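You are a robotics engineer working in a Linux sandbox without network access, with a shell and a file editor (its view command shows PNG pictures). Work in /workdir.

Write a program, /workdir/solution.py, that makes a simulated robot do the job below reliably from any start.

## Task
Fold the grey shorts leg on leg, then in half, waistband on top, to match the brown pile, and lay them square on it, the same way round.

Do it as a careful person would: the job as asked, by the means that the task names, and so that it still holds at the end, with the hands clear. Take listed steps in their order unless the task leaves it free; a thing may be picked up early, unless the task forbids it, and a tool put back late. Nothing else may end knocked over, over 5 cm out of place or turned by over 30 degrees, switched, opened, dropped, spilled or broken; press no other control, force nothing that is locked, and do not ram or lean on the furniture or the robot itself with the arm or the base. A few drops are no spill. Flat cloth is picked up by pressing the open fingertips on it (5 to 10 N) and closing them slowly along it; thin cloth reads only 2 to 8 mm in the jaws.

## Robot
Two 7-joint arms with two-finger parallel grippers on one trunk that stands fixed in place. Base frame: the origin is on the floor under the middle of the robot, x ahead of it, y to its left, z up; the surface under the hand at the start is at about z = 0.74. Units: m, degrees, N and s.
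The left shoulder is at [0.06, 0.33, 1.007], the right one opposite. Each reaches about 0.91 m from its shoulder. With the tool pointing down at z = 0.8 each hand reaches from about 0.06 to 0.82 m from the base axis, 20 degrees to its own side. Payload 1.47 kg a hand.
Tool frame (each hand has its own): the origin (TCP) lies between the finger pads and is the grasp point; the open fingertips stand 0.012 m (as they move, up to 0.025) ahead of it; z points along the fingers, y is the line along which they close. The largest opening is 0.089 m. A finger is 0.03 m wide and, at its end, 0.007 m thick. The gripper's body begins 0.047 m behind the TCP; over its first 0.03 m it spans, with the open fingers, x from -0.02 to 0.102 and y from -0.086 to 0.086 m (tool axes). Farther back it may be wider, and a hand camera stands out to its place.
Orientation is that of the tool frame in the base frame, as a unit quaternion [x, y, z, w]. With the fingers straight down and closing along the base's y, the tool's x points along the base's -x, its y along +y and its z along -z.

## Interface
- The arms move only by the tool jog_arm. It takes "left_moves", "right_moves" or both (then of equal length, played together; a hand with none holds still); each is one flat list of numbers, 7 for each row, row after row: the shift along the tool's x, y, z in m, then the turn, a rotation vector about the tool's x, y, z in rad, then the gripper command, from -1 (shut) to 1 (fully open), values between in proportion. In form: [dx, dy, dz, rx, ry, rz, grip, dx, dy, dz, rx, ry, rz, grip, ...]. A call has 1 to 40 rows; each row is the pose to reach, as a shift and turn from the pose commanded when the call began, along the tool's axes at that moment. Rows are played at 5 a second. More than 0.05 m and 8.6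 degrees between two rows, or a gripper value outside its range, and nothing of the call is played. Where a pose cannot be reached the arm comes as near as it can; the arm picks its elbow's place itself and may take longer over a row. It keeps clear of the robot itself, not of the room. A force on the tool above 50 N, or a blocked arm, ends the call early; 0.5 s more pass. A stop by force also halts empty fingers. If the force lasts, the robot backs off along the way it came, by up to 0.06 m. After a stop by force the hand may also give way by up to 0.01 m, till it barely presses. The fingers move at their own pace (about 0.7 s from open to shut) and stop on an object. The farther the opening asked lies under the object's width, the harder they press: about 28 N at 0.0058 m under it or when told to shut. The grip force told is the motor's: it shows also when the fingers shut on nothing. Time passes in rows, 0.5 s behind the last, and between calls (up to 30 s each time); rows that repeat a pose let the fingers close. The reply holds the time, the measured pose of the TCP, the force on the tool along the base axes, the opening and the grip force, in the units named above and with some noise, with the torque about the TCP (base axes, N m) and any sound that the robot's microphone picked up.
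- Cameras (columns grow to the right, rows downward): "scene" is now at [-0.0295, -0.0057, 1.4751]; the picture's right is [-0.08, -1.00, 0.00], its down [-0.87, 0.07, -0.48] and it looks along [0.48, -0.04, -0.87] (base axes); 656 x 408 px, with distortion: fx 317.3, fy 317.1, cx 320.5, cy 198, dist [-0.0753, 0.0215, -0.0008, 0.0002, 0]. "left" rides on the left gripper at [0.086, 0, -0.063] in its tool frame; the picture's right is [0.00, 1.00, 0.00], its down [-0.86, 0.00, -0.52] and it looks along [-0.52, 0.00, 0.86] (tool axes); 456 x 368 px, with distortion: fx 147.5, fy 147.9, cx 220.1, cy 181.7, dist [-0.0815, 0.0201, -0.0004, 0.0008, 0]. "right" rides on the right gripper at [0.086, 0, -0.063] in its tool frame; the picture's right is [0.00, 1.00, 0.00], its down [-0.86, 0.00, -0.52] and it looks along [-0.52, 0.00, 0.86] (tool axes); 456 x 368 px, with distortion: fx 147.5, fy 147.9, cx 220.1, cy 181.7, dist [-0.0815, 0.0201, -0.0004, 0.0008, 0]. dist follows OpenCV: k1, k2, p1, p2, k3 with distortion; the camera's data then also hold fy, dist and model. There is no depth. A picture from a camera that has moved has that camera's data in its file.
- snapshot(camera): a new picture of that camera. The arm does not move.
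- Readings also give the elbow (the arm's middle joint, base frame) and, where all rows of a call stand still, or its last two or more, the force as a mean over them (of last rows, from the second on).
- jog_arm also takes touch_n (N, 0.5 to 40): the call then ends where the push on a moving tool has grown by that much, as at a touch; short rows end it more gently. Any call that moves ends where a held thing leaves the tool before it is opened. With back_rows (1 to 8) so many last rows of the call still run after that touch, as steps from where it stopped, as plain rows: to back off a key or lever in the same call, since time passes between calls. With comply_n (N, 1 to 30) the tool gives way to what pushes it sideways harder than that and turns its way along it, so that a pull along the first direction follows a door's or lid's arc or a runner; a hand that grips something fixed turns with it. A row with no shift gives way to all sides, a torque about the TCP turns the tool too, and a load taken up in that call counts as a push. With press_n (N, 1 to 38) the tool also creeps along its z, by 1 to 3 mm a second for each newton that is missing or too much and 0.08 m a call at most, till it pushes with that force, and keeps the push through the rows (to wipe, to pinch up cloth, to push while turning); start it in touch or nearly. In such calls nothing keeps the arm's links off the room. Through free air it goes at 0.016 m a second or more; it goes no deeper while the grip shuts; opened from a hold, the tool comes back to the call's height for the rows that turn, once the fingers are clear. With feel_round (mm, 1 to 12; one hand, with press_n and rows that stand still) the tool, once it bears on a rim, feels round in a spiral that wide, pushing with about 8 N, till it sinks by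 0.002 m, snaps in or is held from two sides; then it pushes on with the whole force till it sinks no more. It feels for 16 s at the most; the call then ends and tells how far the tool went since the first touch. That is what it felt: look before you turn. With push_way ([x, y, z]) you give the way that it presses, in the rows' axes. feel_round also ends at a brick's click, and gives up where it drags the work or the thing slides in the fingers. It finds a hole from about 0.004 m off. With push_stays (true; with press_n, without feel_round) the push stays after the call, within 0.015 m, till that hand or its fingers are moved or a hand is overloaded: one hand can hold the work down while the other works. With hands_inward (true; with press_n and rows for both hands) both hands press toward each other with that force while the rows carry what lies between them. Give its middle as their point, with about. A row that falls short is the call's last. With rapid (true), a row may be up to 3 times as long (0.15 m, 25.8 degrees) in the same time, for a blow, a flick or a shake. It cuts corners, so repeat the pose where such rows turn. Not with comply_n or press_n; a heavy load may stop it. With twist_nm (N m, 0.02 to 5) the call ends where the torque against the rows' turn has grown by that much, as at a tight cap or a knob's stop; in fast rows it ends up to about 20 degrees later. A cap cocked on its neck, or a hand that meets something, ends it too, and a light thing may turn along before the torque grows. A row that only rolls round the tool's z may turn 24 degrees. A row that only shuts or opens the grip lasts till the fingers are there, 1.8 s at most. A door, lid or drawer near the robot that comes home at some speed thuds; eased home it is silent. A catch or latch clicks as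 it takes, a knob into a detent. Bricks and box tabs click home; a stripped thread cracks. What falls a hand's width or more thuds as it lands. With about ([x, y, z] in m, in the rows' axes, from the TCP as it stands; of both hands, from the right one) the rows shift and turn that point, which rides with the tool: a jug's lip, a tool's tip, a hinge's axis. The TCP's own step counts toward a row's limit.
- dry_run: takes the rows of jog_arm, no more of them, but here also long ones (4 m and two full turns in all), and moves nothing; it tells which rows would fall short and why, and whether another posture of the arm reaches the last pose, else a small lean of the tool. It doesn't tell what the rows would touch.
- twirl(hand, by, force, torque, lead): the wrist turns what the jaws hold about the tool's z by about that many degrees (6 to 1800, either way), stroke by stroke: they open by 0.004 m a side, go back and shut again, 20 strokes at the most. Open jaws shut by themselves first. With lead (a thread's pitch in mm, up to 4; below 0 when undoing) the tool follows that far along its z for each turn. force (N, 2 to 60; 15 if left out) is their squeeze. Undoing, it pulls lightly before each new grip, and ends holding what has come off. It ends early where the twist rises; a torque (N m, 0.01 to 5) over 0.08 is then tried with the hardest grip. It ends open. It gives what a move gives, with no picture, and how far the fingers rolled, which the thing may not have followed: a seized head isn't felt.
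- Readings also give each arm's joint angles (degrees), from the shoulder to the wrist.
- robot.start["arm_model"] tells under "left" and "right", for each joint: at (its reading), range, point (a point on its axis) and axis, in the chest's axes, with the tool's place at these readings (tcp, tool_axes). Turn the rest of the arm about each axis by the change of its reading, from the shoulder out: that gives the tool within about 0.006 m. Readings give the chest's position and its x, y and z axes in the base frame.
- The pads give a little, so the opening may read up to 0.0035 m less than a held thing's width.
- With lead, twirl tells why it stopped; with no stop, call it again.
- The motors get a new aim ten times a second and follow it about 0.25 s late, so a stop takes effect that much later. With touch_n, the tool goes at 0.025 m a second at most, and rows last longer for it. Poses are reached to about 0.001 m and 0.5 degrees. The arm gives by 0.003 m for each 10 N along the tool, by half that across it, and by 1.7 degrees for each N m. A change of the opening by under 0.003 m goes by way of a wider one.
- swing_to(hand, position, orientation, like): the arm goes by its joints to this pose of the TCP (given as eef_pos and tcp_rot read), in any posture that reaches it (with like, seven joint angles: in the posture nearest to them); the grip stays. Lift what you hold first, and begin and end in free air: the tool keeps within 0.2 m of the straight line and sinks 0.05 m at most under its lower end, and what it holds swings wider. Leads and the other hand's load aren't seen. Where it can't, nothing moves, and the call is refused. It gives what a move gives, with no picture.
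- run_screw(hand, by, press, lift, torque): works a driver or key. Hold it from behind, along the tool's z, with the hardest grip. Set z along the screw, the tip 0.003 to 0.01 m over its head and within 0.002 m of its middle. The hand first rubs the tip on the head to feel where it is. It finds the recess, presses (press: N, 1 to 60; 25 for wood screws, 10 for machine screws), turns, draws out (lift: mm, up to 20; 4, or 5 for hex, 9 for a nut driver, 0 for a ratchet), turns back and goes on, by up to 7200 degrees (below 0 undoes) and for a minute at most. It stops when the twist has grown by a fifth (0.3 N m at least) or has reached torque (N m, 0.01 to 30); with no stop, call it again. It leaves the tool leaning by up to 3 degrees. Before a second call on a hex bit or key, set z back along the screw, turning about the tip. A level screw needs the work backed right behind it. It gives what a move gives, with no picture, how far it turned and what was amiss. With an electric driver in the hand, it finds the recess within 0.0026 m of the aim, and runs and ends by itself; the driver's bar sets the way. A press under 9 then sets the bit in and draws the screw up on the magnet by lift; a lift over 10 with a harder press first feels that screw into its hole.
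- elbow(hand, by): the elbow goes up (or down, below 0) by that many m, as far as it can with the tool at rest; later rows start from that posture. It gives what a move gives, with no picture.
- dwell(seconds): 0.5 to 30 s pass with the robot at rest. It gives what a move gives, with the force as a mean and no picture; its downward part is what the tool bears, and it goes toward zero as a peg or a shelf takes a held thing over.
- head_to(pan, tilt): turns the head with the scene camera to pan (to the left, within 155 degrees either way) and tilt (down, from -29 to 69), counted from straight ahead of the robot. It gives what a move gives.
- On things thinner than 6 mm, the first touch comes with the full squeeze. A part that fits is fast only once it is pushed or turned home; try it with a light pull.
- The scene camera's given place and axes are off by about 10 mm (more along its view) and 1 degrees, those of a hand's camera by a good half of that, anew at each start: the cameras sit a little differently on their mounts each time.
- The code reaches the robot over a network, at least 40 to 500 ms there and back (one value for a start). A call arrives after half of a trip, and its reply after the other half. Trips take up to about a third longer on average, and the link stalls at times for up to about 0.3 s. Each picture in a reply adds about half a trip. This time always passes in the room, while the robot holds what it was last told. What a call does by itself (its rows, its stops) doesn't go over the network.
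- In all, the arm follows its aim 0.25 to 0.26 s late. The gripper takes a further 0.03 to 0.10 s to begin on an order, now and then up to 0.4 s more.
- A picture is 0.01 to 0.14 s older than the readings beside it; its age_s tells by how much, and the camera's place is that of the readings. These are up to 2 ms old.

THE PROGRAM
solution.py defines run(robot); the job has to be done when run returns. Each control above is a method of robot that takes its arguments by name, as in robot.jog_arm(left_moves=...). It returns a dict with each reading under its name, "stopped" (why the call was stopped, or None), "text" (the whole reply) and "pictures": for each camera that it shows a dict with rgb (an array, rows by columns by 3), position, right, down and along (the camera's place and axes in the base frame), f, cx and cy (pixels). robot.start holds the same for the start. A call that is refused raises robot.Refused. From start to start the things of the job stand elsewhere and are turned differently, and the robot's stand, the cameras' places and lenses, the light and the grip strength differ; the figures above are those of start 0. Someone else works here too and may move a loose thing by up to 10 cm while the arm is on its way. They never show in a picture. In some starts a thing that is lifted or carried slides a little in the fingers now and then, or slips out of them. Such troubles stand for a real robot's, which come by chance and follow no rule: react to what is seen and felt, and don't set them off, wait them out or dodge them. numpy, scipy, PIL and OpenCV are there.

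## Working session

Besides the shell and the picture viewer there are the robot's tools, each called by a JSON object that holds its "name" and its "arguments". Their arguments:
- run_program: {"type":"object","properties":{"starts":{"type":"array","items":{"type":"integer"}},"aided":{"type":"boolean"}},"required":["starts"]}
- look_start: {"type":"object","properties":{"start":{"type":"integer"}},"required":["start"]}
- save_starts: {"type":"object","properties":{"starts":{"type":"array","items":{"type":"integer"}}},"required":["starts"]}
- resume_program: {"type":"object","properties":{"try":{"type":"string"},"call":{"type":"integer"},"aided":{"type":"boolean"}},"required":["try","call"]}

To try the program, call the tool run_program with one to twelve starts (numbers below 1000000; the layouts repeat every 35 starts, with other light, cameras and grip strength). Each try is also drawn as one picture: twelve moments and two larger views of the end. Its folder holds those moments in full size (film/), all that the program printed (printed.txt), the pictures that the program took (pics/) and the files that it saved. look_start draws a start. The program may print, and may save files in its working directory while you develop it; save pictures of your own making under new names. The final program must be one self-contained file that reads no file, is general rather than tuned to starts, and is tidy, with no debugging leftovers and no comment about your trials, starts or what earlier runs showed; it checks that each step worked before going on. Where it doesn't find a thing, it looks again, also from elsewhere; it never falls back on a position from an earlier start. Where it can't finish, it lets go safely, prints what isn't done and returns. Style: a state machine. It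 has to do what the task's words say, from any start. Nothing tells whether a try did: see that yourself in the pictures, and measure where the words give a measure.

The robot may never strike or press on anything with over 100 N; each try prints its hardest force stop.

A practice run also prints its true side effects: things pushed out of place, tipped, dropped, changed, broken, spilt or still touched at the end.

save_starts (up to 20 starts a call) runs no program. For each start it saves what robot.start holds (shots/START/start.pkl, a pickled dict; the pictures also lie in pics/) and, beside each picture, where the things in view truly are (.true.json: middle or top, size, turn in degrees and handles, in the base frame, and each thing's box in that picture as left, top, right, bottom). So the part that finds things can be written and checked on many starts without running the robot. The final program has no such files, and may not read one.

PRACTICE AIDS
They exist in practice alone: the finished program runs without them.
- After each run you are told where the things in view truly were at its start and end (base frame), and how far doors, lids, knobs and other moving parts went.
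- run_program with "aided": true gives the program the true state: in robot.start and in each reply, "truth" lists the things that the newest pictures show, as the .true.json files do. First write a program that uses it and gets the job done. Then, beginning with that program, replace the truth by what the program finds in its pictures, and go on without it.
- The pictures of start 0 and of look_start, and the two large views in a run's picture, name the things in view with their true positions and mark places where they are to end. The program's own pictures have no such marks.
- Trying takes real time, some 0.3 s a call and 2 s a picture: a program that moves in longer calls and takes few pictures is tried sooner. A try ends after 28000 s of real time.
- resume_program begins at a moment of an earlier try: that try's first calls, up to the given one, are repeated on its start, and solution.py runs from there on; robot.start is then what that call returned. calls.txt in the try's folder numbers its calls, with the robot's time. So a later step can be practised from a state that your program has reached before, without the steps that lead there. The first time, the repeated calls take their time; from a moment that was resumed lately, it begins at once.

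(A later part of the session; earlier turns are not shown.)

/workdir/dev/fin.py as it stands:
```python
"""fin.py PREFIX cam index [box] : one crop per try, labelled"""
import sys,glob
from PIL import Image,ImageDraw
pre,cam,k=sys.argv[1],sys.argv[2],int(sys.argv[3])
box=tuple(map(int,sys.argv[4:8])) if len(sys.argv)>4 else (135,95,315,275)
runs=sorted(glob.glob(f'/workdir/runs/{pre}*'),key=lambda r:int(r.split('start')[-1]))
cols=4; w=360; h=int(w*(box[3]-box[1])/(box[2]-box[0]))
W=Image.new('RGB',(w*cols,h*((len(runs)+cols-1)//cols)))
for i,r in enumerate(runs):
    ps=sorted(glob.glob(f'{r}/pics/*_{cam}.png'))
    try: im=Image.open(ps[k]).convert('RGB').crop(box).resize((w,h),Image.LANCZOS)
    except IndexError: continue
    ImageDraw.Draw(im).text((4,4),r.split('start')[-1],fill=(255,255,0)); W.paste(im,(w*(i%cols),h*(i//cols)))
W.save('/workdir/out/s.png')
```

```bash
cd /workdir/dev; grep -l trouble ../runs/039_*/printed.txt; python3 fin.py 039 right -1 130 30 330 200
```

```text
(no output)
```

View /workdir/out/s.png

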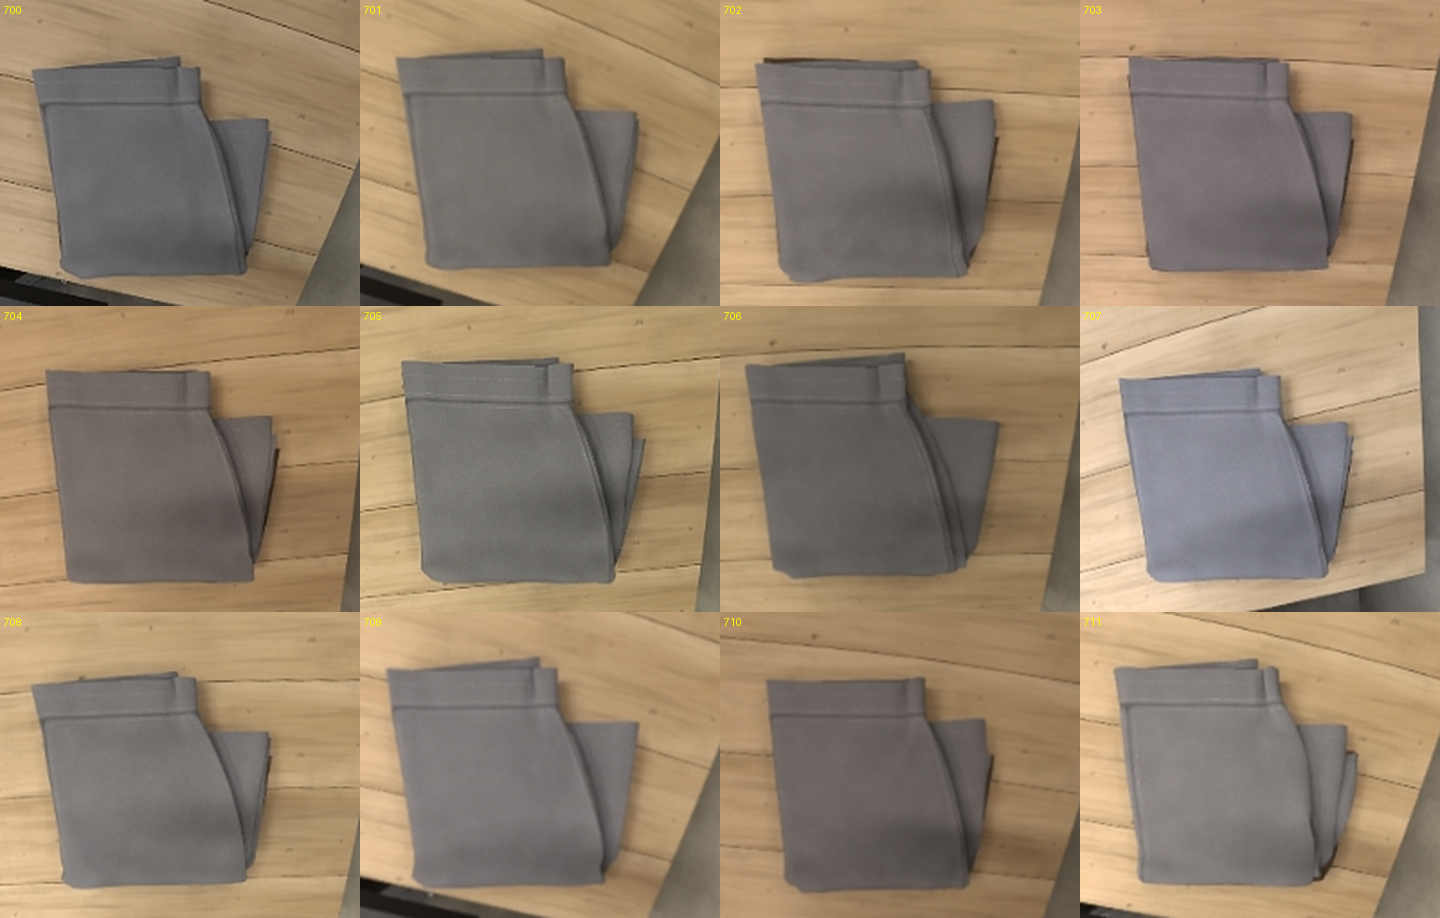

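{"name": "run_program", "arguments": {"starts": [712,713,714,715,716,717,718,719,720,721,722,723]}}

```text
start 712: the program ran to its end; ended at 238 s after 90 calls; force stops 0; side effects: none; picture: runs/040_start712/film.png
truly, at the start (base frame, m): grey work shorts middle [0.503, 0.02, 0.743], its own corners (two of the hem, then the upper outer ends) [[0.244, 0.32, 0.746], [0.288, -0.313, 0.746], [0.758, -0.161, 0.747], [0.73, 0.231, 0.751]], the middle of its top edge [0.744, 0.037, 0.742], 100% lying open
truly, at the end (base frame, m): grey work shorts middle [0.456, -0.516, 0.781], its own corners (two of the hem, then the upper outer ends) [[0.563, -0.656, 0.772], [0.577, -0.652, 0.782], [0.62, -0.538, 0.776], [0.604, -0.541, 0.794]], the middle of its top edge [0.575, -0.356, 0.791], 31% lying open; folded brown shorts middle [0.466, -0.531, 0.764], turned -76.0 degrees; folded brown shorts middle [0.47, -0.523, 0.748], turned -79.0 degrees
prepare
survey
take_hem
take_waist
fold_legs
smooth
survey
measure_pile
take_middle
lift
carry
lay
inspect
  0.280 x 0.291 m on a pile of 0.273 x 0.302 m, 5 mm along, -0 mm across, turned by -0 degrees
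Done.

start 713: the program ran to its end; ended at 220 s after 86 calls; force stops 0; side effects: none; picture: runs/040_start713/film.png
truly, at the start (base frame, m): grey work shorts middle [0.503, 0.02, 0.743], its own corners (two of the hem, then the upper outer ends) [[0.244, 0.32, 0.746], [0.288, -0.313, 0.746], [0.758, -0.161, 0.747], [0.73, 0.231, 0.751]], the middle of its top edge [0.744, 0.037, 0.742], 100% lying open; folded brown shorts middle [0.503, -0.488, 0.764], turned -85.0 degrees; folded brown shorts middle [0.508, -0.482, 0.748], turned -87.0 degrees; blue wash basket middle [0.76, 0.53, 0.78], turned -90.0 degrees
truly, at the end (base frame, m): grey work shorts middle [0.486, -0.468, 0.781], its own corners (two of the hem, then the upper outer ends) [[0.573, -0.624, 0.773], [0.588, -0.615, 0.777], [0.642, -0.51, 0.776], [0.633, -0.514, 0.796]], the middle of its top edge [0.624, -0.325, 0.792], 31% lying open; folded brown shorts middle [0.503, -0.488, 0.764], turned -85.0 degrees; folded brown shorts middle [0.508, -0.482, 0.748], turned -87.0 degrees
prepare
survey
take_hem
take_waist
fold_legs
smooth
survey
measure_pile
take_middle
lift
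carry
lay
inspect
  0.275 x 0.299 m on a pile of 0.273 x 0.302 m, -4 mm along, 6 mm across, turned by 1 degrees
Done.

start 714: the program ran to its end; ended at 208 s after 84 calls; force stops 0; side effects: none; picture: runs/040_start714/film.png
truly, at the start (base frame, m): grey work shorts middle [0.503, 0.07, 0.743], its own corners (two of the hem, then the upper outer ends) [[0.243, 0.37, 0.746], [0.288, -0.263, 0.746], [0.758, -0.111, 0.747], [0.73, 0.281, 0.751]], the middle of its top edge [0.744, 0.087, 0.742], 100% lying open; folded brown shorts middle [0.454, -0.482, 0.764], turned -78.0 degrees; folded brown shorts middle [0.459, -0.475, 0.748], turned -80.0 degrees
truly, at the end (base frame, m): grey work shorts middle [0.436, -0.463, 0.781], its own corners (two of the hem, then the upper outer ends) [[0.549, -0.61, 0.767], [0.561, -0.594, 0.772], [0.595, -0.466, 0.774], [0.585, -0.49, 0.791]], the middle of its top edge [0.543, -0.303, 0.787], 32% lying open; folded brown shorts middle [0.444, -0.483, 0.764], turned -78.0 degrees; folded brown shorts middle [0.458, -0.475, 0.748], turned -80.0 degrees
prepare
survey
take_hem
take_waist
fold_legs
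smooth
survey
measure_pile
take_middle
lift
carry
lay
inspect
  0.279 x 0.305 m on a pile of 0.275 x 0.304 m, -5 mm along, 4 mm across, turned by 3 degrees
Done.

start 715: the program ran to its end; ended at 235 s after 96 calls; force stops 0; side effects: none; picture: runs/040_start715/film.png
truly, at the start (base frame, m): grey work shorts middle [0.503, 0.02, 0.743], its own corners (two of the hem, then the upper outer ends) [[0.244, 0.32, 0.746], [0.288, -0.313, 0.746], [0.758, -0.161, 0.747], [0.73, 0.231, 0.751]], the middle of its top edge [0.744, 0.037, 0.742], 100% lying open; folded brown shorts middle [0.502, -0.499, 0.764], turned -85.0 degrees; folded brown shorts middle [0.507, -0.492, 0.748], turned -88.0 degrees
truly, at the end (base frame, m): grey work shorts middle [0.493, -0.471, 0.781], its own corners (two of the hem, then the upper outer ends) [[0.588, -0.637, 0.775], [0.605, -0.627, 0.776], [0.641, -0.502, 0.774], [0.638, -0.506, 0.788]], the middle of its top edge [0.614, -0.321, 0.784], 32% lying open; folded brown shorts middle [0.502, -0.499, 0.764], turned -85.0 degrees; folded brown shorts middle [0.507, -0.492, 0.748], turned -88.0 degrees
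prepare
survey
take_hem
take_waist
fold_legs
smooth
survey
measure_pile
take_middle
lift
carry
lay
inspect
  0.266 x 0.307 m on a pile of 0.271 x 0.301 m, -0 mm along, 6 mm across, turned by 3 degrees
Done.

start 716: the program ran to its end; ended at 211 s after 86 calls; force stops 0; side effects: none; picture: runs/040_start716/film.png
truly, at the start (base frame, m): grey work shorts middle [0.503, 0.02, 0.743], its own corners (two of the hem, then the upper outer ends) [[0.244, 0.32, 0.746], [0.288, -0.313, 0.746], [0.758, -0.161, 0.747], [0.73, 0.231, 0.751]], the middle of its top edge [0.744, 0.037, 0.742], 100% lying open; folded brown shorts middle [0.39, -0.505, 0.764], turned -94.0 degrees; folded brown shorts middle [0.396, -0.499, 0.748], turned -97.0 degrees
truly, at the end (base frame, m): grey work shorts middle [0.381, -0.483, 0.781], its own corners (two of the hem, then the upper outer ends) [[0.447, -0.649, 0.774], [0.471, -0.643, 0.778], [0.525, -0.548, 0.775], [0.517, -0.552, 0.794]], the middle of its top edge [0.536, -0.363, 0.793], 31% lying open; folded brown shorts middle [0.39, -0.505, 0.764], turned -94.0 degrees; folded brown shorts middle [0.396, -0.499, 0.748], turned -97.0 degrees
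prepare
survey
take_hem
take_waist
fold_legs
smooth
survey
measure_pile
take_middle
lift
carry
lay
inspect
  0.278 x 0.302 m on a pile of 0.274 x 0.305 m, -2 mm along, 5 mm across, turned by 1 degrees
Done.

start 717: the program ran to its end; ended at 212 s after 90 calls; force stops 0; side effects: none; picture: runs/040_start717/film.png
truly, at the start (base frame, m): grey work shorts middle [0.503, 0.02, 0.743], its own corners (two of the hem, then the upper outer ends) [[0.244, 0.32, 0.746], [0.288, -0.313, 0.746], [0.758, -0.161, 0.747], [0.73, 0.231, 0.751]], the middle of its top edge [0.744, 0.037, 0.742], 100% lying open; folded brown shorts middle [0.523, -0.489, 0.764], turned -93.0 degrees; folded brown shorts middle [0.528, -0.483, 0.748], turned -96.0 degrees
truly, at the end (base frame, m): grey work shorts middle [0.512, -0.468, 0.781], its own corners (two of the hem, then the upper outer ends) [[0.578, -0.636, 0.772], [0.588, -0.639, 0.785], [0.657, -0.532, 0.776], [0.649, -0.533, 0.795]], the middle of its top edge [0.668, -0.345, 0.791], 31% lying open; folded brown shorts middle [0.522, -0.489, 0.764], turned -93.0 degrees; folded brown shorts middle [0.528, -0.483, 0.748], turned -96.0 degrees
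prepare
survey
take_hem
take_waist
fold_legs
smooth
survey
measure_pile
take_middle
lift
carry
lay
inspect
  0.276 x 0.304 m on a pile of 0.273 x 0.302 m, -2 mm along, 2 mm across, turned by 1 degrees
Done.

start 718: the program ran to its end; ended at 225 s after 86 calls; force stops 0; side effects: none; picture: runs/040_start718/film.png
truly, at the start (base frame, m): grey work shorts middle [0.503, -0.03, 0.743], its own corners (two of the hem, then the upper outer ends) [[0.244, 0.27, 0.746], [0.288, -0.363, 0.746], [0.758, -0.211, 0.747], [0.73, 0.181, 0.751]], the middle of its top edge [0.744, -0.013, 0.742], 100% lying open; folded brown shorts middle [0.494, -0.59, 0.764], turned -74.0 degrees
truly, at the end (base frame, m): grey work shorts middle [0.473, -0.575, 0.781], its own corners (two of the hem, then the upper outer ends) [[0.591, -0.703, 0.773], [0.614, -0.692, 0.777], [0.629, -0.587, 0.775], [0.627, -0.593, 0.797]], the middle of its top edge [0.578, -0.413, 0.788], 30% lying open
prepare
survey
take_hem
take_waist
fold_legs
smooth
survey
measure_pile
take_middle
lift
carry
lay
inspect
  0.276 x 0.294 m on a pile of 0.272 x 0.303 m, -5 mm along, 4 mm across, turned by 2 degrees
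Done.

start 719: the program ran to its end; ended at 223 s after 90 calls; force stops 0; side effects: none; picture: runs/040_start719/film.png
truly, at the start (base frame, m): grey work shorts middle [0.503, -0.08, 0.743], its own corners (two of the hem, then the upper outer ends) [[0.244, 0.22, 0.746], [0.288, -0.413, 0.746], [0.758, -0.261, 0.747], [0.73, 0.131, 0.751]], the middle of its top edge [0.744, -0.063, 0.742], 100% lying open; folded brown shorts middle [0.444, -0.607, 0.764], turned -99.0 degrees; folded brown shorts middle [0.451, -0.602, 0.748], turned -102.0 degrees
truly, at the end (base frame, m): grey work shorts middle [0.441, -0.581, 0.781], its own corners (two of the hem, then the upper outer ends) [[0.472, -0.75, 0.777], [0.5, -0.75, 0.784], [0.594, -0.652, 0.774], [0.571, -0.66, 0.791]], the middle of its top edge [0.611, -0.482, 0.789], 31% lying open; blue wash basket middle [0.76, 0.43, 0.78], turned -90.0 degrees
prepare
survey
take_hem
take_waist
fold_legs
smooth
survey
measure_pile
take_middle
lift
carry
lay
inspect
  0.286 x 0.301 m on a pile of 0.273 x 0.303 m, 6 mm along, 5 mm across, turned by 2 degrees
Done.

start 720: the program ran to its end; ended at 194 s after 86 calls; force stops 0; side effects: none; picture: runs/040_start720/film.png
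truly, at the start (base frame, m): grey work shorts middle [0.503, 0.02, 0.743], its own corners (two of the hem, then the upper outer ends) [[0.244, 0.32, 0.746], [0.288, -0.313, 0.746], [0.758, -0.161, 0.747], [0.73, 0.231, 0.751]], the middle of its top edge [0.744, 0.037, 0.742], 100% lying open
truly, at the end (base frame, m): grey work shorts middle [0.493, -0.512, 0.781], its own corners (two of the hem, then the upper outer ends) [[0.587, -0.644, 0.773], [0.598, -0.666, 0.764], [0.653, -0.546, 0.776], [0.638, -0.536, 0.795]], the middle of its top edge [0.617, -0.353, 0.78], 31% lying open; folded brown shorts middle [0.505, -0.532, 0.764], turned -81.0 degrees; folded brown shorts middle [0.509, -0.525, 0.748], turned -83.0 degrees
prepare
survey
take_hem
take_waist
fold_legs
smooth
survey
measure_pile
take_middle
lift
carry
lay
inspect
  0.278 x 0.308 m on a pile of 0.271 x 0.301 m, 0 mm along, 4 mm across, turned by 1 degrees
Done.

start 721: the program ran to its end; ended at 234 s after 107 calls; force stops 0; side effects: none; picture: runs/040_start721/film.png
truly, at the start (base frame, m): grey work shorts middle [0.503, 0.02, 0.743], its own corners (two of the hem, then the upper outer ends) [[0.244, 0.32, 0.746], [0.288, -0.313, 0.746], [0.758, -0.161, 0.747], [0.73, 0.231, 0.751]], the middle of its top edge [0.744, 0.037, 0.742], 100% lying open; folded brown shorts middle [0.455, -0.493, 0.764], turned -88.0 degrees; folded brown shorts middle [0.461, -0.487, 0.748], turned -90.0 degrees
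truly, at the end (base frame, m): grey work shorts middle [0.44, -0.474, 0.782], its own corners (two of the hem, then the upper outer ends) [[0.496, -0.613, 0.773], [0.515, -0.638, 0.773], [0.607, -0.532, 0.774], [0.589, -0.518, 0.796]], the middle of its top edge [0.594, -0.335, 0.783], 32% lying open; folded brown shorts middle [0.455, -0.493, 0.764], turned -88.0 degrees; folded brown shorts middle [0.461, -0.487, 0.748], turned -90.0 degrees
prepare
survey
take_hem
take_waist
fold_legs
smooth
survey
measure_pile
take_middle
  trouble: stopped in row 8 (right hand): the held thing left the tool; the commanded pose is now the measured one
survey
measure_pile
take_middle
lift
carry
lay
inspect
  0.296 x 0.300 m on a pile of 0.275 x 0.306 m, -2 mm along, 2 mm across, turned by 0 degrees
Done.

start 722: the program ran to its end; ended at 219 s after 86 calls; force stops 0; side effects: none; picture: runs/040_start722/film.png
truly, at the start (base frame, m): grey work shorts middle [0.503, 0.02, 0.743], its own corners (two of the hem, then the upper outer ends) [[0.244, 0.32, 0.746], [0.288, -0.313, 0.746], [0.758, -0.161, 0.747], [0.73, 0.231, 0.751]], the middle of its top edge [0.744, 0.037, 0.742], 100% lying open
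truly, at the end (base frame, m): grey work shorts middle [0.369, -0.5, 0.782], its own corners (two of the hem, then the upper outer ends) [[0.448, -0.652, 0.774], [0.468, -0.66, 0.777], [0.527, -0.531, 0.776], [0.517, -0.545, 0.791]], the middle of its top edge [0.504, -0.361, 0.791], 31% lying open; folded brown shorts middle [0.386, -0.524, 0.764], turned -87.0 degrees; folded brown shorts middle [0.392, -0.518, 0.748], turned -89.0 degrees
prepare
survey
take_hem
take_waist
fold_legs
smooth
survey
measure_pile
take_middle
lift
carry
lay
inspect
  0.280 x 0.308 m on a pile of 0.274 x 0.304 m, -4 mm along, 5 mm across, turned by 4 degrees
Done.

start 723: the program ran to its end; ended at 207 s after 86 calls; force stops 0; side effects: none; picture: runs/040_start723/film.png
truly, at the start (base frame, m): grey work shorts middle [0.503, 0.02, 0.743], its own corners (two of the hem, then the upper outer ends) [[0.244, 0.32, 0.746], [0.288, -0.313, 0.746], [0.758, -0.161, 0.747], [0.73, 0.231, 0.751]], the middle of its top edge [0.744, 0.037, 0.742], 100% lying open; folded brown shorts middle [0.455, -0.5, 0.764], turned -93.0 degrees; folded brown shorts middle [0.461, -0.495, 0.748], turned -96.0 degrees
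truly, at the end (base frame, m): grey work shorts middle [0.444, -0.479, 0.781], its own corners (two of the hem, then the upper outer ends) [[0.507, -0.651, 0.781], [0.518, -0.636, 0.78], [0.588, -0.543, 0.775], [0.575, -0.557, 0.793]], the middle of its top edge [0.605, -0.375, 0.788], 31% lying open; folded brown shorts middle [0.455, -0.5, 0.764], turned -93.0 degrees; folded brown shorts middle [0.461, -0.495, 0.748], turned -96.0 degrees
prepare
survey
take_hem
take_waist
fold_legs
smooth
survey
measure_pile
take_middle
lift
carry
lay
inspect
  0.278 x 0.301 m on a pile of 0.273 x 0.305 m, -0 mm along, -0 mm across, turned by 0 degrees
Done.
```

```bash
cd /workdir/dev; grep -l trouble ../runs/040_*/printed.txt; python3 fin.py 040 right -1 130 30 330 200
```

```text
../runs/040_start721/printed.txt
```

View /workdir/out/s.png

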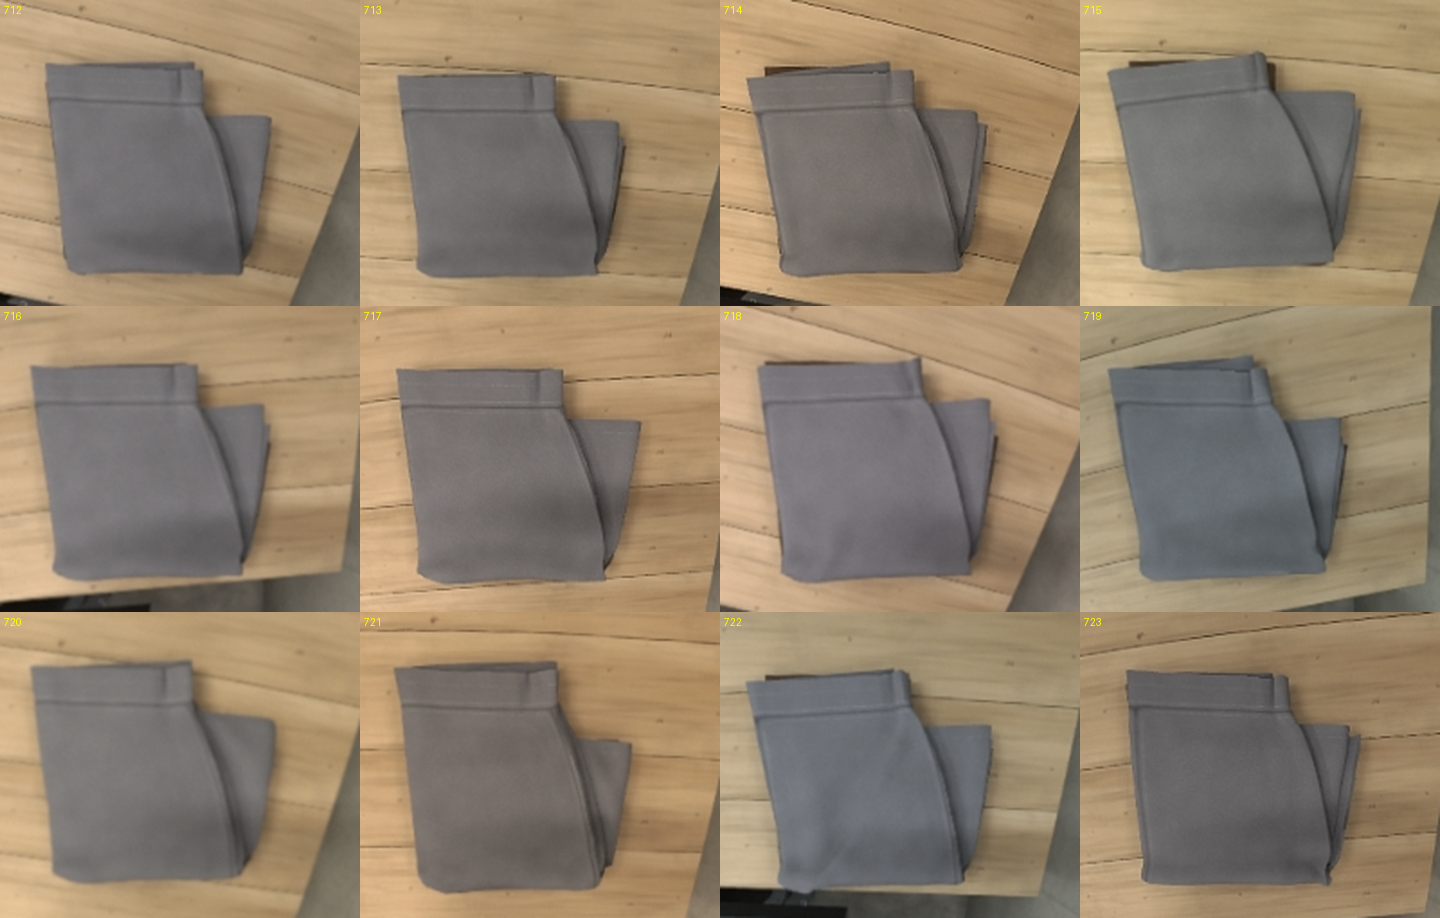

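```bash
cd /workdir; ls; ls dev/v7; md5sum solution.py dev/v7/solution.py 2>/dev/null; wc -l solution.py; ls runs/040_start721; cat runs/040_start721/printed.txt; cat runs/040_start721/calls.txt | head -150
```

```text
dev
out
pics
runs
shots
solution.py
start0
p_debug.py
p_head.py
p_job.py
p_motion.py
p_vision.py
solution.py
837bbff6ec19f6d942cc81bd57723fa2  solution.py
837bbff6ec19f6d942cc81bd57723fa2  dev/v7/solution.py
981 solution.py
calls.txt
film
film.png
pics
printed.txt
solution.py
prepare
survey
take_hem
take_waist
fold_legs
smooth
survey
measure_pile
take_middle
  trouble: stopped in row 8 (right hand): the held thing left the tool; the commanded pose is now the measured one
survey
measure_pile
take_middle
lift
carry
lay
inspect
  0.296 x 0.300 m on a pile of 0.275 x 0.306 m, -2 mm along, 2 mm across, turned by 0 degrees
Done.
1 4.2 s swing_to
2 7.8 s swing_to
3 9.0 s head_to
4 9.1 s snapshot
5 9.3 s snapshot
6 9.6 s snapshot
7 10.1 s snapshot
8 11.3 s head_to
9 11.4 s snapshot
10 14.6 s jog_arm
11 17.4 s jog_arm
12 18.8 s jog_arm
13 18.9 s snapshot
14 22.8 s jog_arm
15 25.5 s jog_arm
16 26.9 s jog_arm
17 28.9 s jog_arm
18 31.7 s jog_arm
19 34.1 s jog_arm
20 35.5 s jog_arm
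21 35.6 s snapshot
22 39.4 s jog_arm
23 42.0 s jog_arm
24 43.1 s jog_arm
25 49.2 s jog_arm
26 50.4 s jog_arm
27 52.3 s jog_arm
28 55.7 s jog_arm
29 58.9 s jog_arm
30 61.9 s jog_arm
31 65.6 s jog_arm
32 67.4 s jog_arm
33 69.3 s jog_arm
34 72.4 s jog_arm
35 76.0 s jog_arm
36 77.8 s jog_arm
37 80.2 s jog_arm
38 83.3 s jog_arm
39 86.9 s jog_arm
40 88.8 s jog_arm
41 91.6 s jog_arm
42 94.6 s jog_arm
43 98.2 s jog_arm
44 100.0 s jog_arm
45 103.5 s jog_arm
46 106.4 s jog_arm
47 109.8 s jog_arm
48 111.6 s jog_arm
49 112.8 s jog_arm
50 115.4 s swing_to
51 117.6 s swing_to
52 118.8 s head_to
53 118.9 s snapshot
54 120.2 s head_to
55 120.3 s snapshot
56 122.7 s swing_to
57 124.7 s jog_arm
58 124.8 s snapshot
59 127.1 s jog_arm
60 131.5 s jog_arm
61 132.9 s jog_arm
62 134.6 s swing_to
63 135.8 s jog_arm
64 135.9 s snapshot
65 139.3 s swing_to
66 142.8 s swing_to
67 144.5 s jog_arm
68 144.6 s snapshot
69 148.6 s jog_arm
70 153.2 s jog_arm
71 155.8 s jog_arm
72 158.2 s jog_arm
73 161.7 s swing_to
74 164.2 s swing_to
75 165.3 s head_to
76 165.4 s snapshot
77 166.7 s head_to
78 166.8 s snapshot
79 168.6 s swing_to
80 169.8 s jog_arm
81 169.9 s snapshot
82 172.2 s jog_arm
83 176.9 s jog_arm
84 178.4 s jog_arm
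85 180.1 s swing_to
86 181.3 s jog_arm
87 181.5 s snapshot
88 184.8 s swing_to
89 187.5 s swing_to
90 189.9 s jog_arm
91 190.0 s snapshot
92 194.1 s jog_arm
93 198.7 s jog_arm
94 203.7 s jog_arm
95 205.2 s jog_arm
96 208.8 s jog_arm
97 214.0 s jog_arm
98 214.1 s snapshot
99 220.0 s jog_arm
100 221.1 s jog_arm
101 223.2 s jog_arm
102 225.5 s jog_arm
103 228.4 s swing_to
104 230.4 s swing_to
105 232.0 s jog_arm
106 232.1 s snapshot
107 233.9 s swing_to
```

```bash
cd /workdir; sed -n 1,420p solution.py
```

```text
"""Fold the grey shorts leg on leg, then in half, and lay them on the brown pile."""
import re
from contextlib import suppress
from dataclasses import dataclass

import cv2
import numpy as np
from scipy.ndimage import distance_transform_edt, gaussian_filter, map_coordinates
from scipy.optimize import least_squares
from scipy.spatial.transform import Rotation as Rot

HANDS = ("left", "right")
FULL_OPENING = 0.089
FINGER_WIDTH = 0.03
TIP = 0.025             # shut fingertips, ahead of the TCP
HAND_CAMERA = (0.086, 0, -0.088)    # from the shut fingertips, in the tool's axes
WRIST_BACK = 0.247      # wrist, behind the TCP along the tool
WRIST_ASIDE = 0.076     # wrist, off the tool's axis
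WRIST_REACH = 0.641     # wrist, from the shoulder with the arm all but straight
DOWN = Rot.from_quat([0, 1, 0, 0])


def unit(v):
    return np.asarray(v, float) / np.linalg.norm(v)


def heading(v):
    return float(np.degrees(np.arctan2(v[1], v[0])))


def wrap(degrees):
    return (degrees + 180) % 360 - 180


@dataclass
class Frame:
    """A frame on the table: u points to the waistband, v to the left of that."""
    origin: np.ndarray
    yaw: float

    @property
    def axes(self):
        c, s = np.cos(np.radians(self.yaw)), np.sin(np.radians(self.yaw))
        return np.array([[c, s], [-s, c]])

    def at(self, u, v, z):
        return np.append(self.origin + np.array([u, v]) @ self.axes, z)

    def way(self, u, v, z):
        return np.append(np.array([u, v]) @ self.axes, z)

    def local(self, points):
        return (np.asarray(points)[..., :2] - self.origin) @ self.axes.T

    def world(self, points):
        return self.origin + np.asarray(points) @ self.axes


# ---------------------------------------------------------------- seeing

CELL = 0.002
GRID_X = np.arange(0.10, 1.10, CELL)
GRID_Y = np.arange(-1.00, 0.76, CELL)
GRID = np.stack(np.meshgrid(GRID_X, GRID_Y, indexing="ij"), -1)


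def project(picture, points):
    """Pixels of base-frame points, and whether they lie in the picture."""
    rays = (points - picture["position"]) @ np.array([picture[k] for k in ("right", "down", "along")]).T
    depth = np.maximum(rays[..., 2], 1e-3)
    x, y = np.clip(rays[..., 0] / depth, -4, 4), np.clip(rays[..., 1] / depth, -4, 4)
    k1, k2, p1, p2, k3 = picture["dist"]
    r2 = x * x + y * y
    scale = 1 + r2 * (k1 + r2 * (k2 + r2 * k3))
    col = picture["cx"] + picture["f"] * (x * scale + 2 * p1 * x * y + p2 * (r2 + 2 * x * x))
    row = picture["cy"] + picture["fy"] * (y * scale + 2 * p2 * x * y + p1 * (r2 + 2 * y * y))
    height, width = picture["rgb"].shape[:2]
    return col, row, (rays[..., 2] > 0.01) & (col > 1) & (col < width - 2) & (row > 1) & (row < height - 2)


def robot_spheres(reading, model):
    """Both arms as rows of x, y, z, radius."""
    spheres = []
    chest, chest_axes = np.array(reading["chest position"]), np.array(reading["chest axes"])
    for hand in HANDS:
        turn, shift, joints, axes = Rot.identity(), np.zeros(3), [], []
        arm = model[hand]
        for point, axis, zero, angle in zip(arm["point"], arm["axis"], arm["at"], reading[hand + "_joint angles"]):
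            joints.append(chest + (turn.apply(point) + shift) @ chest_axes)
            axes.append(turn.apply(unit(axis)) @ chest_axes)
            step = Rot.from_rotvec(unit(axis) * np.radians(angle - zero))
            shift, turn = shift + turn.apply(point - step.apply(point)), turn * step
        forearm = joints[4] + axes[4] * ((joints[3] - joints[4]) @ axes[4])
        chain = [joints[0] - [0, 0, 0.27], joints[0], joints[2], joints[3], forearm, joints[4], joints[6]]
        for a, b, radius in zip(chain, chain[1:], (0.075, 0.08, 0.08, 0.08, 0.085, 0.085)):
            spheres += [[*p, radius] for p in np.linspace(a, b, 8)]
        half = reading[hand + "_opening"] / 2
        parts = [(0, 0, -0.17, 0.055), (0.086, 0, -0.07, 0.03), (0.05, 0, -0.11, 0.025)]
        for side in (-1, 1):
            parts += [(0, side * 0.025, z, 0.052) for z in (-0.08, -0.11, -0.14)]
            parts += [(0, side * (half + 0.004), z, 0.019) for z in (0.013, -0.002)]
            parts += [(0, side * (half + out), z, 0.023) for out, z in ((0.01, -0.02), (0.02, -0.04), (0.03, -0.06))]
        parts = np.array(parts)
        places = Rot.from_quat(reading[hand + "_tcp_rot"]).apply(parts[:, :3]) + reading[hand + "_eef_pos"]
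        spheres += np.c_[places, parts[:, 3]].tolist()
    return np.array(spheres)


def disc(radius):
    size = 2 * int(round(radius / CELL)) + 1
    return cv2.getStructuringElement(cv2.MORPH_ELLIPSE, (size, size))


def grown(mask, radius):
    return cv2.dilate(mask.astype(np.uint8), disc(radius)) > 0


def cleaned(mask, radius):
    return cv2.morphologyEx(mask.astype(np.uint8), cv2.MORPH_OPEN, disc(radius)) > 0


def cells(points):
    """Grid rows and columns of table points."""
    index = np.round((np.asarray(points)[..., :2] - GRID[0, 0]) / CELL).astype(int)
    return np.clip(index[..., 0], 0, len(GRID_X) - 1), np.clip(index[..., 1], 0, len(GRID_Y) - 1)


def painted(outline):
    mask = np.zeros(GRID.shape[:2], np.uint8)
    return cv2.fillPoly(mask, [np.stack(cells(outline)[::-1], -1).astype(np.int32)], 1) > 0


def area(mask):
    return float(np.count_nonzero(mask)) * CELL ** 2


def outline_of(mask):
    """Outline of the mask's largest part as table points; None if it is empty."""
    contours, _ = cv2.findContours(mask.astype(np.uint8), cv2.RETR_EXTERNAL, cv2.CHAIN_APPROX_NONE)
    if not contours:
        return None
    contour = max(contours, key=cv2.contourArea)[:, 0]
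    return GRID[contour[:, 1], contour[:, 0]]


@dataclass
class Table:
    top: np.ndarray     # mask
    z: float


class TopView:
    """A picture laid onto a level plane, sorted into wood, grey cloth and brown cloth."""

    def __init__(self, picture, spheres, z, table):
        self.picture, self.z = picture, z
        points = np.dstack([GRID, np.full(GRID.shape[:2], z)])
        col, row, inside = project(picture, points)
        self.seen = inside & ~self._hidden(points, picture["position"], spheres)
        rgb = cv2.remap(picture["rgb"].astype(np.float32), col.astype(np.float32), row.astype(np.float32), cv2.INTER_LINEAR)
        red, green, blue = np.log(cv2.GaussianBlur(rgb, (0, 0), 0.8) + 1).transpose(2, 0, 1)
        self.light = green
        warm = inside & (green - blue > 0.13) & (red > green)
        sample = warm & self.seen
        if area(sample) < 0.004:
            self.wood = self.grey = self.brown = np.zeros_like(warm)
            return
        bright = sample & (green >= np.percentile(green[sample], 60))
        redness = red - green - np.median((red - green)[bright])
        yellowness = green - blue - np.median((green - blue)[bright])
        warmth = redness + yellowness
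        self.wood = cleaned(warm & (np.abs(redness) < 0.045) & (np.abs(yellowness) < 0.08), 0.004)
        shade = green - self._spread(green, self.wood & self.seen)
        self.grey = cleaned(self.seen & (warmth < -0.19) & (warmth > -0.62) & (shade > -1.5), 0.004)
        self.brown = cleaned(self.seen & (warmth > -0.08) & (shade - 3 * redness < -0.55), 0.008)
        on_table = table.top[cells(self.cast(points, table.z))]
        self.grey &= on_table
        self.brown &= on_table

    def cast(self, points, z):
        """Where the camera's rays through these points meet a level plane."""
        eye = self.picture["position"]
        return eye + (points - eye) * ((z - eye[2]) / (points[..., 2:] - eye[2]))

    @staticmethod
    def _hidden(points, eye, spheres):
        rays = points[::4, ::4] - eye
        lengths = np.linalg.norm(rays, axis=-1)
        hidden = np.zeros(lengths.shape, bool)
        for sphere in spheres:
            centre, radius = sphere[:3] - eye, sphere[3]
            if centre @ centre > radius ** 2:
                along = rays @ centre / lengths
                hidden |= (along > 0) & (along < lengths + radius) & (centre @ centre - along ** 2 < radius ** 2)
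        return cv2.resize(hidden.astype(np.uint8), points.shape[1::-1], interpolation=cv2.INTER_NEAREST) > 0

    @staticmethod
    def _spread(values, where):
        """The values in a region, smoothed and carried on over its gaps."""
        size = values.shape[::-1]
        small = (size[0] // 8, size[1] // 8)
        total = cv2.GaussianBlur(cv2.resize(values * where, small, interpolation=cv2.INTER_AREA), (0, 0), 5)
        weight = cv2.GaussianBlur(cv2.resize(where.astype(np.float32), small, interpolation=cv2.INTER_AREA), (0, 0), 5)
        mean = np.median(values[where]) if where.any() else values.mean()
        return cv2.resize((total + 1e-3 * mean) / (weight + 1e-3), size)

    def table(self):
        """The table top: the rectangle round the well-lit wood."""
        lit = self.wood & (self.light > np.median(self.light[self.wood]) - 0.5) if self.wood.any() else self.wood
        count, labels, stats, _ = cv2.connectedComponentsWithStats(cleaned(lit, 0.008).astype(np.uint8))
        large = [k for k in range(1, count) if stats[k, cv2.CC_STAT_AREA] * CELL ** 2 > 0.01]
        if not large:
            return np.zeros_like(self.seen)
        box = cv2.boxPoints(cv2.minAreaRect(GRID[np.isin(labels, large)].astype(np.float32)))
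        return ~grown(~painted(box), 0.008)

    def departure(self, outline):
        """Area where the grey cloth is seen to depart from the outline by more than a thin rim."""
        expected = painted(outline)
        return area(cleaned(np.where(expected, self.wood, self.grey) & self.seen & grown(expected, 0.05), 0.006))

    def whole(self, outline):
        """Whether the outline is in full view, and so is the thing's real edge."""
        return outline is not None and grown(~self.seen, 0.006)[cells(outline)].mean() < 0.01


def extreme(points, u, v):
    """The point that lies farthest in the direction (u, v)."""
    score = points @ unit([u, v])
    return points[score > score.max() - 0.0012].mean(0)


def deepest_notch(outline):
    """The outline's deepest dent: its bottom, its depth, and the two ends of its mouth."""
    hull = np.sort(cv2.convexHull(outline.astype(np.float32), returnPoints=False)[:, 0])
    best = (outline[0], 0.0, outline[0], outline[0])
    for a, b in zip(hull, np.roll(hull, -1)):
        span = np.roll(outline, -a, 0)[:(b - a) % len(outline)]
        chord = outline[b] - outline[a]
        if len(span) > 2 and chord.any():
            depth = np.abs((span - outline[a]) @ unit([-chord[1], chord[0]]))
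            if depth.max() > best[1]:
                best = (span[depth > depth.max() - 0.002].mean(0), float(depth.max()), outline[a], outline[b])
    return best


@dataclass
class OpenShorts:
    frame: Frame            # origin at the middle of the hem line
    outline: np.ndarray     # this and the corners are in the base frame
    hem: dict
    waist: dict

    def edges(self, u):
        """v of the left and of the right edge at this u."""
        local = self.frame.local(self.outline)
        near = local[np.abs(local[:, 0] - u) < 0.004, 1]
        return near.max(), near.min()


def find_open_shorts(outline):
    """The corners of shorts that lie open with this outline; None if it is no such shape."""
    if outline is None or cv2.contourArea(outline.astype(np.float32)) < 0.1:
        return None
    crotch, depth, a, b = deepest_notch(outline)
    frame = Frame((a + b) / 2, heading(b - a) + 90)
    if frame.local(crotch)[0] < 0:
        frame.yaw += 180
    local = frame.local(outline)
    hem = {h: frame.world(extreme(local, -1, side)) for h, side in zip(HANDS, (1, -1))}
    waist = {h: frame.world(extreme(local, 1, 0.7 * side)) for h, side in zip(HANDS, (1, -1))}
    across = hem["left"] - hem["right"] + 0.5 * (waist["left"] - waist["right"])
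    frame = Frame((hem["left"] + hem["right"]) / 2, wrap(heading(across) - 90))
    skew = frame.local(waist["left"]) - frame.local(waist["right"]) * [1, -1]
    if depth < 0.08 or np.linalg.norm(skew) > 0.05 or abs(frame.local(crotch)[1]) > 0.04:
        return None
    return OpenShorts(frame, outline, hem, waist)


@dataclass
class Packet:
    """Shorts folded twice; the frame's origin is the middle of their bounding rectangle."""
    frame: Frame
    outline: np.ndarray
    length: float
    width: float


def fit_edge(local, axis, sign, span):
    """Line through one side of an outline, as slope and offset along the given axis."""
    other = local[:, 1 - axis]
    part = local[(other > span[0]) & (other < span[1]) & (sign * local[:, axis] > 0)]
    return np.polyfit(part[:, 1 - axis], part[:, axis], 1) if len(part) > 10 else None


def find_packet(outline):
    """Pose of folded shorts. The notch beside the waistband tells which way round they lie."""
    if outline is None or not 0.035 < cv2.contourArea(outline.astype(np.float32)) < 0.13:
        return None
    centre, _, angle = cv2.minAreaRect(outline.astype(np.float32))
    options = [Frame(np.array(centre), wrap(angle + 90 * k)) for k in range(4)]
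    frame = min(options, key=lambda f: (f.local(outline) @ [1, -1]).max())
    for _ in range(3):
        local = frame.local(outline)
        (near, right), (far, left) = local.min(0), local.max(0)
        fold = fit_edge(local, 0, -1, (0.6 * right, 0.8 * left))
        seam = fit_edge(local, 1, 1, (0.8 * near, 0.8 * far))
        if fold is None or seam is None:
            return None
        turn = np.degrees(np.arctan(seam[0]) - np.arctan(fold[0])) / 2
        frame = Frame(frame.world([(near + far) / 2, (left + right) / 2]), frame.yaw + turn)
    low, high = np.percentile(frame.local(outline), [2, 98], axis=0)
    return Packet(Frame(frame.world((low + high) / 2), frame.yaw), outline, *(high - low))


def relocated(view, pile):
    """The pile where the view shows it, though partly hidden, and how much more area agrees with that place."""
    evidence = view.brown.astype(np.float32) - (view.wood & ~view.brown)
    local, half = pile.frame.local(pile.outline), int(0.24 / CELL)
    nearby = np.linalg.norm(GRID - pile.frame.origin, axis=-1) < 0.15
    fits = []
    for turn in np.arange(-30, 30.1, 1.5):
        corners = Frame(np.zeros(2), pile.frame.yaw + turn).world(local) / CELL + half
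        shape = cv2.fillPoly(np.zeros((2 * half + 1,) * 2, np.float32), [np.round(corners[:, ::-1]).astype(np.int32)], 1)
        score = np.where(nearby, cv2.filter2D(evidence, -1, shape, borderType=cv2.BORDER_CONSTANT), -np.inf)
        fits.append((score.max(), turn, GRID[np.unravel_index(score.argmax(), score.shape)]))
    score, turn, place = max(fits, key=lambda fit: fit[0])
    frame = Frame(place, pile.frame.yaw + turn)
    gain = (score - evidence[painted(pile.outline)].sum()) * CELL ** 2
    return Packet(frame, frame.world(local), pile.length, pile.width), float(gain)


def remounted(picture, mount):
    """The picture with its camera shifted and turned on its mount."""
    axes = np.array([picture[k] for k in ("right", "down", "along")])
    right, down, along = Rot.from_rotvec(mount[3:]).as_matrix().T @ axes
    return {**picture, "position": picture["position"] + mount[:3] @ axes, "right": right, "down": down, "along": along}


def reprojected(points, seen_by, placed_by, z):
    """Where points come to lie on the plane when the camera that saw them is taken to stand otherwise."""
    before, after = (np.array([p[k] for k in ("right", "down", "along")]) for p in (seen_by, placed_by))
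    rays = (points - seen_by["position"]) @ before.T @ after
    return placed_by["position"] + rays * ((z - placed_by["position"][2]) / rays[:, 2:])


def calibrate(moments):
    """How the three cameras sit on their mounts, from the shorts' edge seen by all at the same moments."""
    pairs = []
    for views in moments:
        scene = views["scene"]
        outline = outline_of(scene.grey & scene.table())
        if outline is None:
            continue
        shorts = painted(outline)
        field = (distance_transform_edt(~shorts) - distance_transform_edt(shorts)) * CELL
        for hand in HANDS:
            view = views[hand]
            count, labels = cv2.connectedComponents(view.grey.astype(np.uint8))
            grey = np.isin(labels, [k for k in range(1, count) if area((labels == k) & shorts) > 0.005])
            edge = (grey & grown(~grey, CELL)) & ~grown(~view.seen, 0.01) & ~grown(~scene.seen, 0.035)
            edge &= (np.abs(field) < 0.05) & (np.linalg.norm(GRID - view.picture["position"][:2], axis=-1) < 0.5)
            points = np.c_[GRID[edge], np.full(edge.sum(), view.z)][::4]
            if len(points) > 20:
                pairs.append((hand, view, scene, points, gaussian_filter(field, 1.5)))
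    names = ("scene",) + HANDS
    spread = np.concatenate([np.array([0.008, 0.008, 0.012, 0.015, 0.015, 0.015]) * k for k in (1, 0.55, 0.55)])

    def misfit(x):
        mounts, parts = dict(zip(names, (x * spread).reshape(3, 6))), [x / 2]
        for hand, view, scene, points, field in pairs:
            true = reprojected(points, view.picture, remounted(view.picture, mounts[hand]), view.z)
            drawn = reprojected(true, remounted(scene.picture, mounts["scene"]), scene.picture, scene.z)
            parts.append(map_coordinates(field, ((drawn[:, :2] - GRID[0, 0]) / CELL).T, order=1, mode="nearest") / 0.004)
        return np.concatenate(parts)

    rough = least_squares(misfit, np.zeros(18), loss="soft_l1", max_nfev=30).x
    fine = least_squares(misfit, rough, loss="cauchy", max_nfev=30).x
    return dict(zip(names, (fine * spread).reshape(3, 6)))


@dataclass
class HalfShorts:
    """Shorts folded leg on leg; the frame's origin is where the fold meets the waist."""
    frame: Frame
    outline: np.ndarray
    lower_leg: np.ndarray   # its outline, in the frame

    def edges(self, u):
        """v of the left and of the right edge of the stretch where both legs lie at this u."""
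        local = self.frame.local(self.outline)
        near = local[np.abs(local[:, 0] - u) < 0.012, 1]
        middle = (near.max() + near.min()) / 2
        lower = self.lower_leg[np.abs(self.lower_leg[:, 0] - u) < 0.012, 1]
        return np.median(near[near > middle]), max(np.median(near[near < middle]), lower.min())


def find_half_shorts(outline, open_shorts):
    """Pose of shorts folded leg on leg; None unless the outline is that of their right half."""
    if outline is None:
        return None
    open_local = open_shorts.frame.local(open_shorts.outline)
    full_length = np.ptp(open_local[:, 0])
    frame = Frame(outline.mean(0), open_shorts.frame.yaw)
    for _ in range(3):
        local = frame.local(outline)
        far = local[:, 0].max()
        seam = fit_edge(local, 1, 1, (far - 0.55 * full_length, far - 0.03))
        if seam is None:
            return None
        frame = Frame(frame.origin, frame.yaw + np.degrees(np.arctan(seam[0])))
    local, left = frame.local(outline), seam[1]
    waist = local[(local[:, 0] > 0) & (local[:, 1] < left - 0.04) & (local[:, 1] > left - 0.14), 0]
    if not len(waist):
        return None
    frame = Frame(frame.world([np.median(waist), left]), frame.yaw)
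    waistband = open_local[(np.abs(open_local[:, 1]) < 0.12) & (open_local[:, 0] > 0.8 * full_length), 0]
    lower_leg = open_local[open_local[:, 1] < 0] - [np.median(waistband), 0.004]

    def misfit(leg):
```

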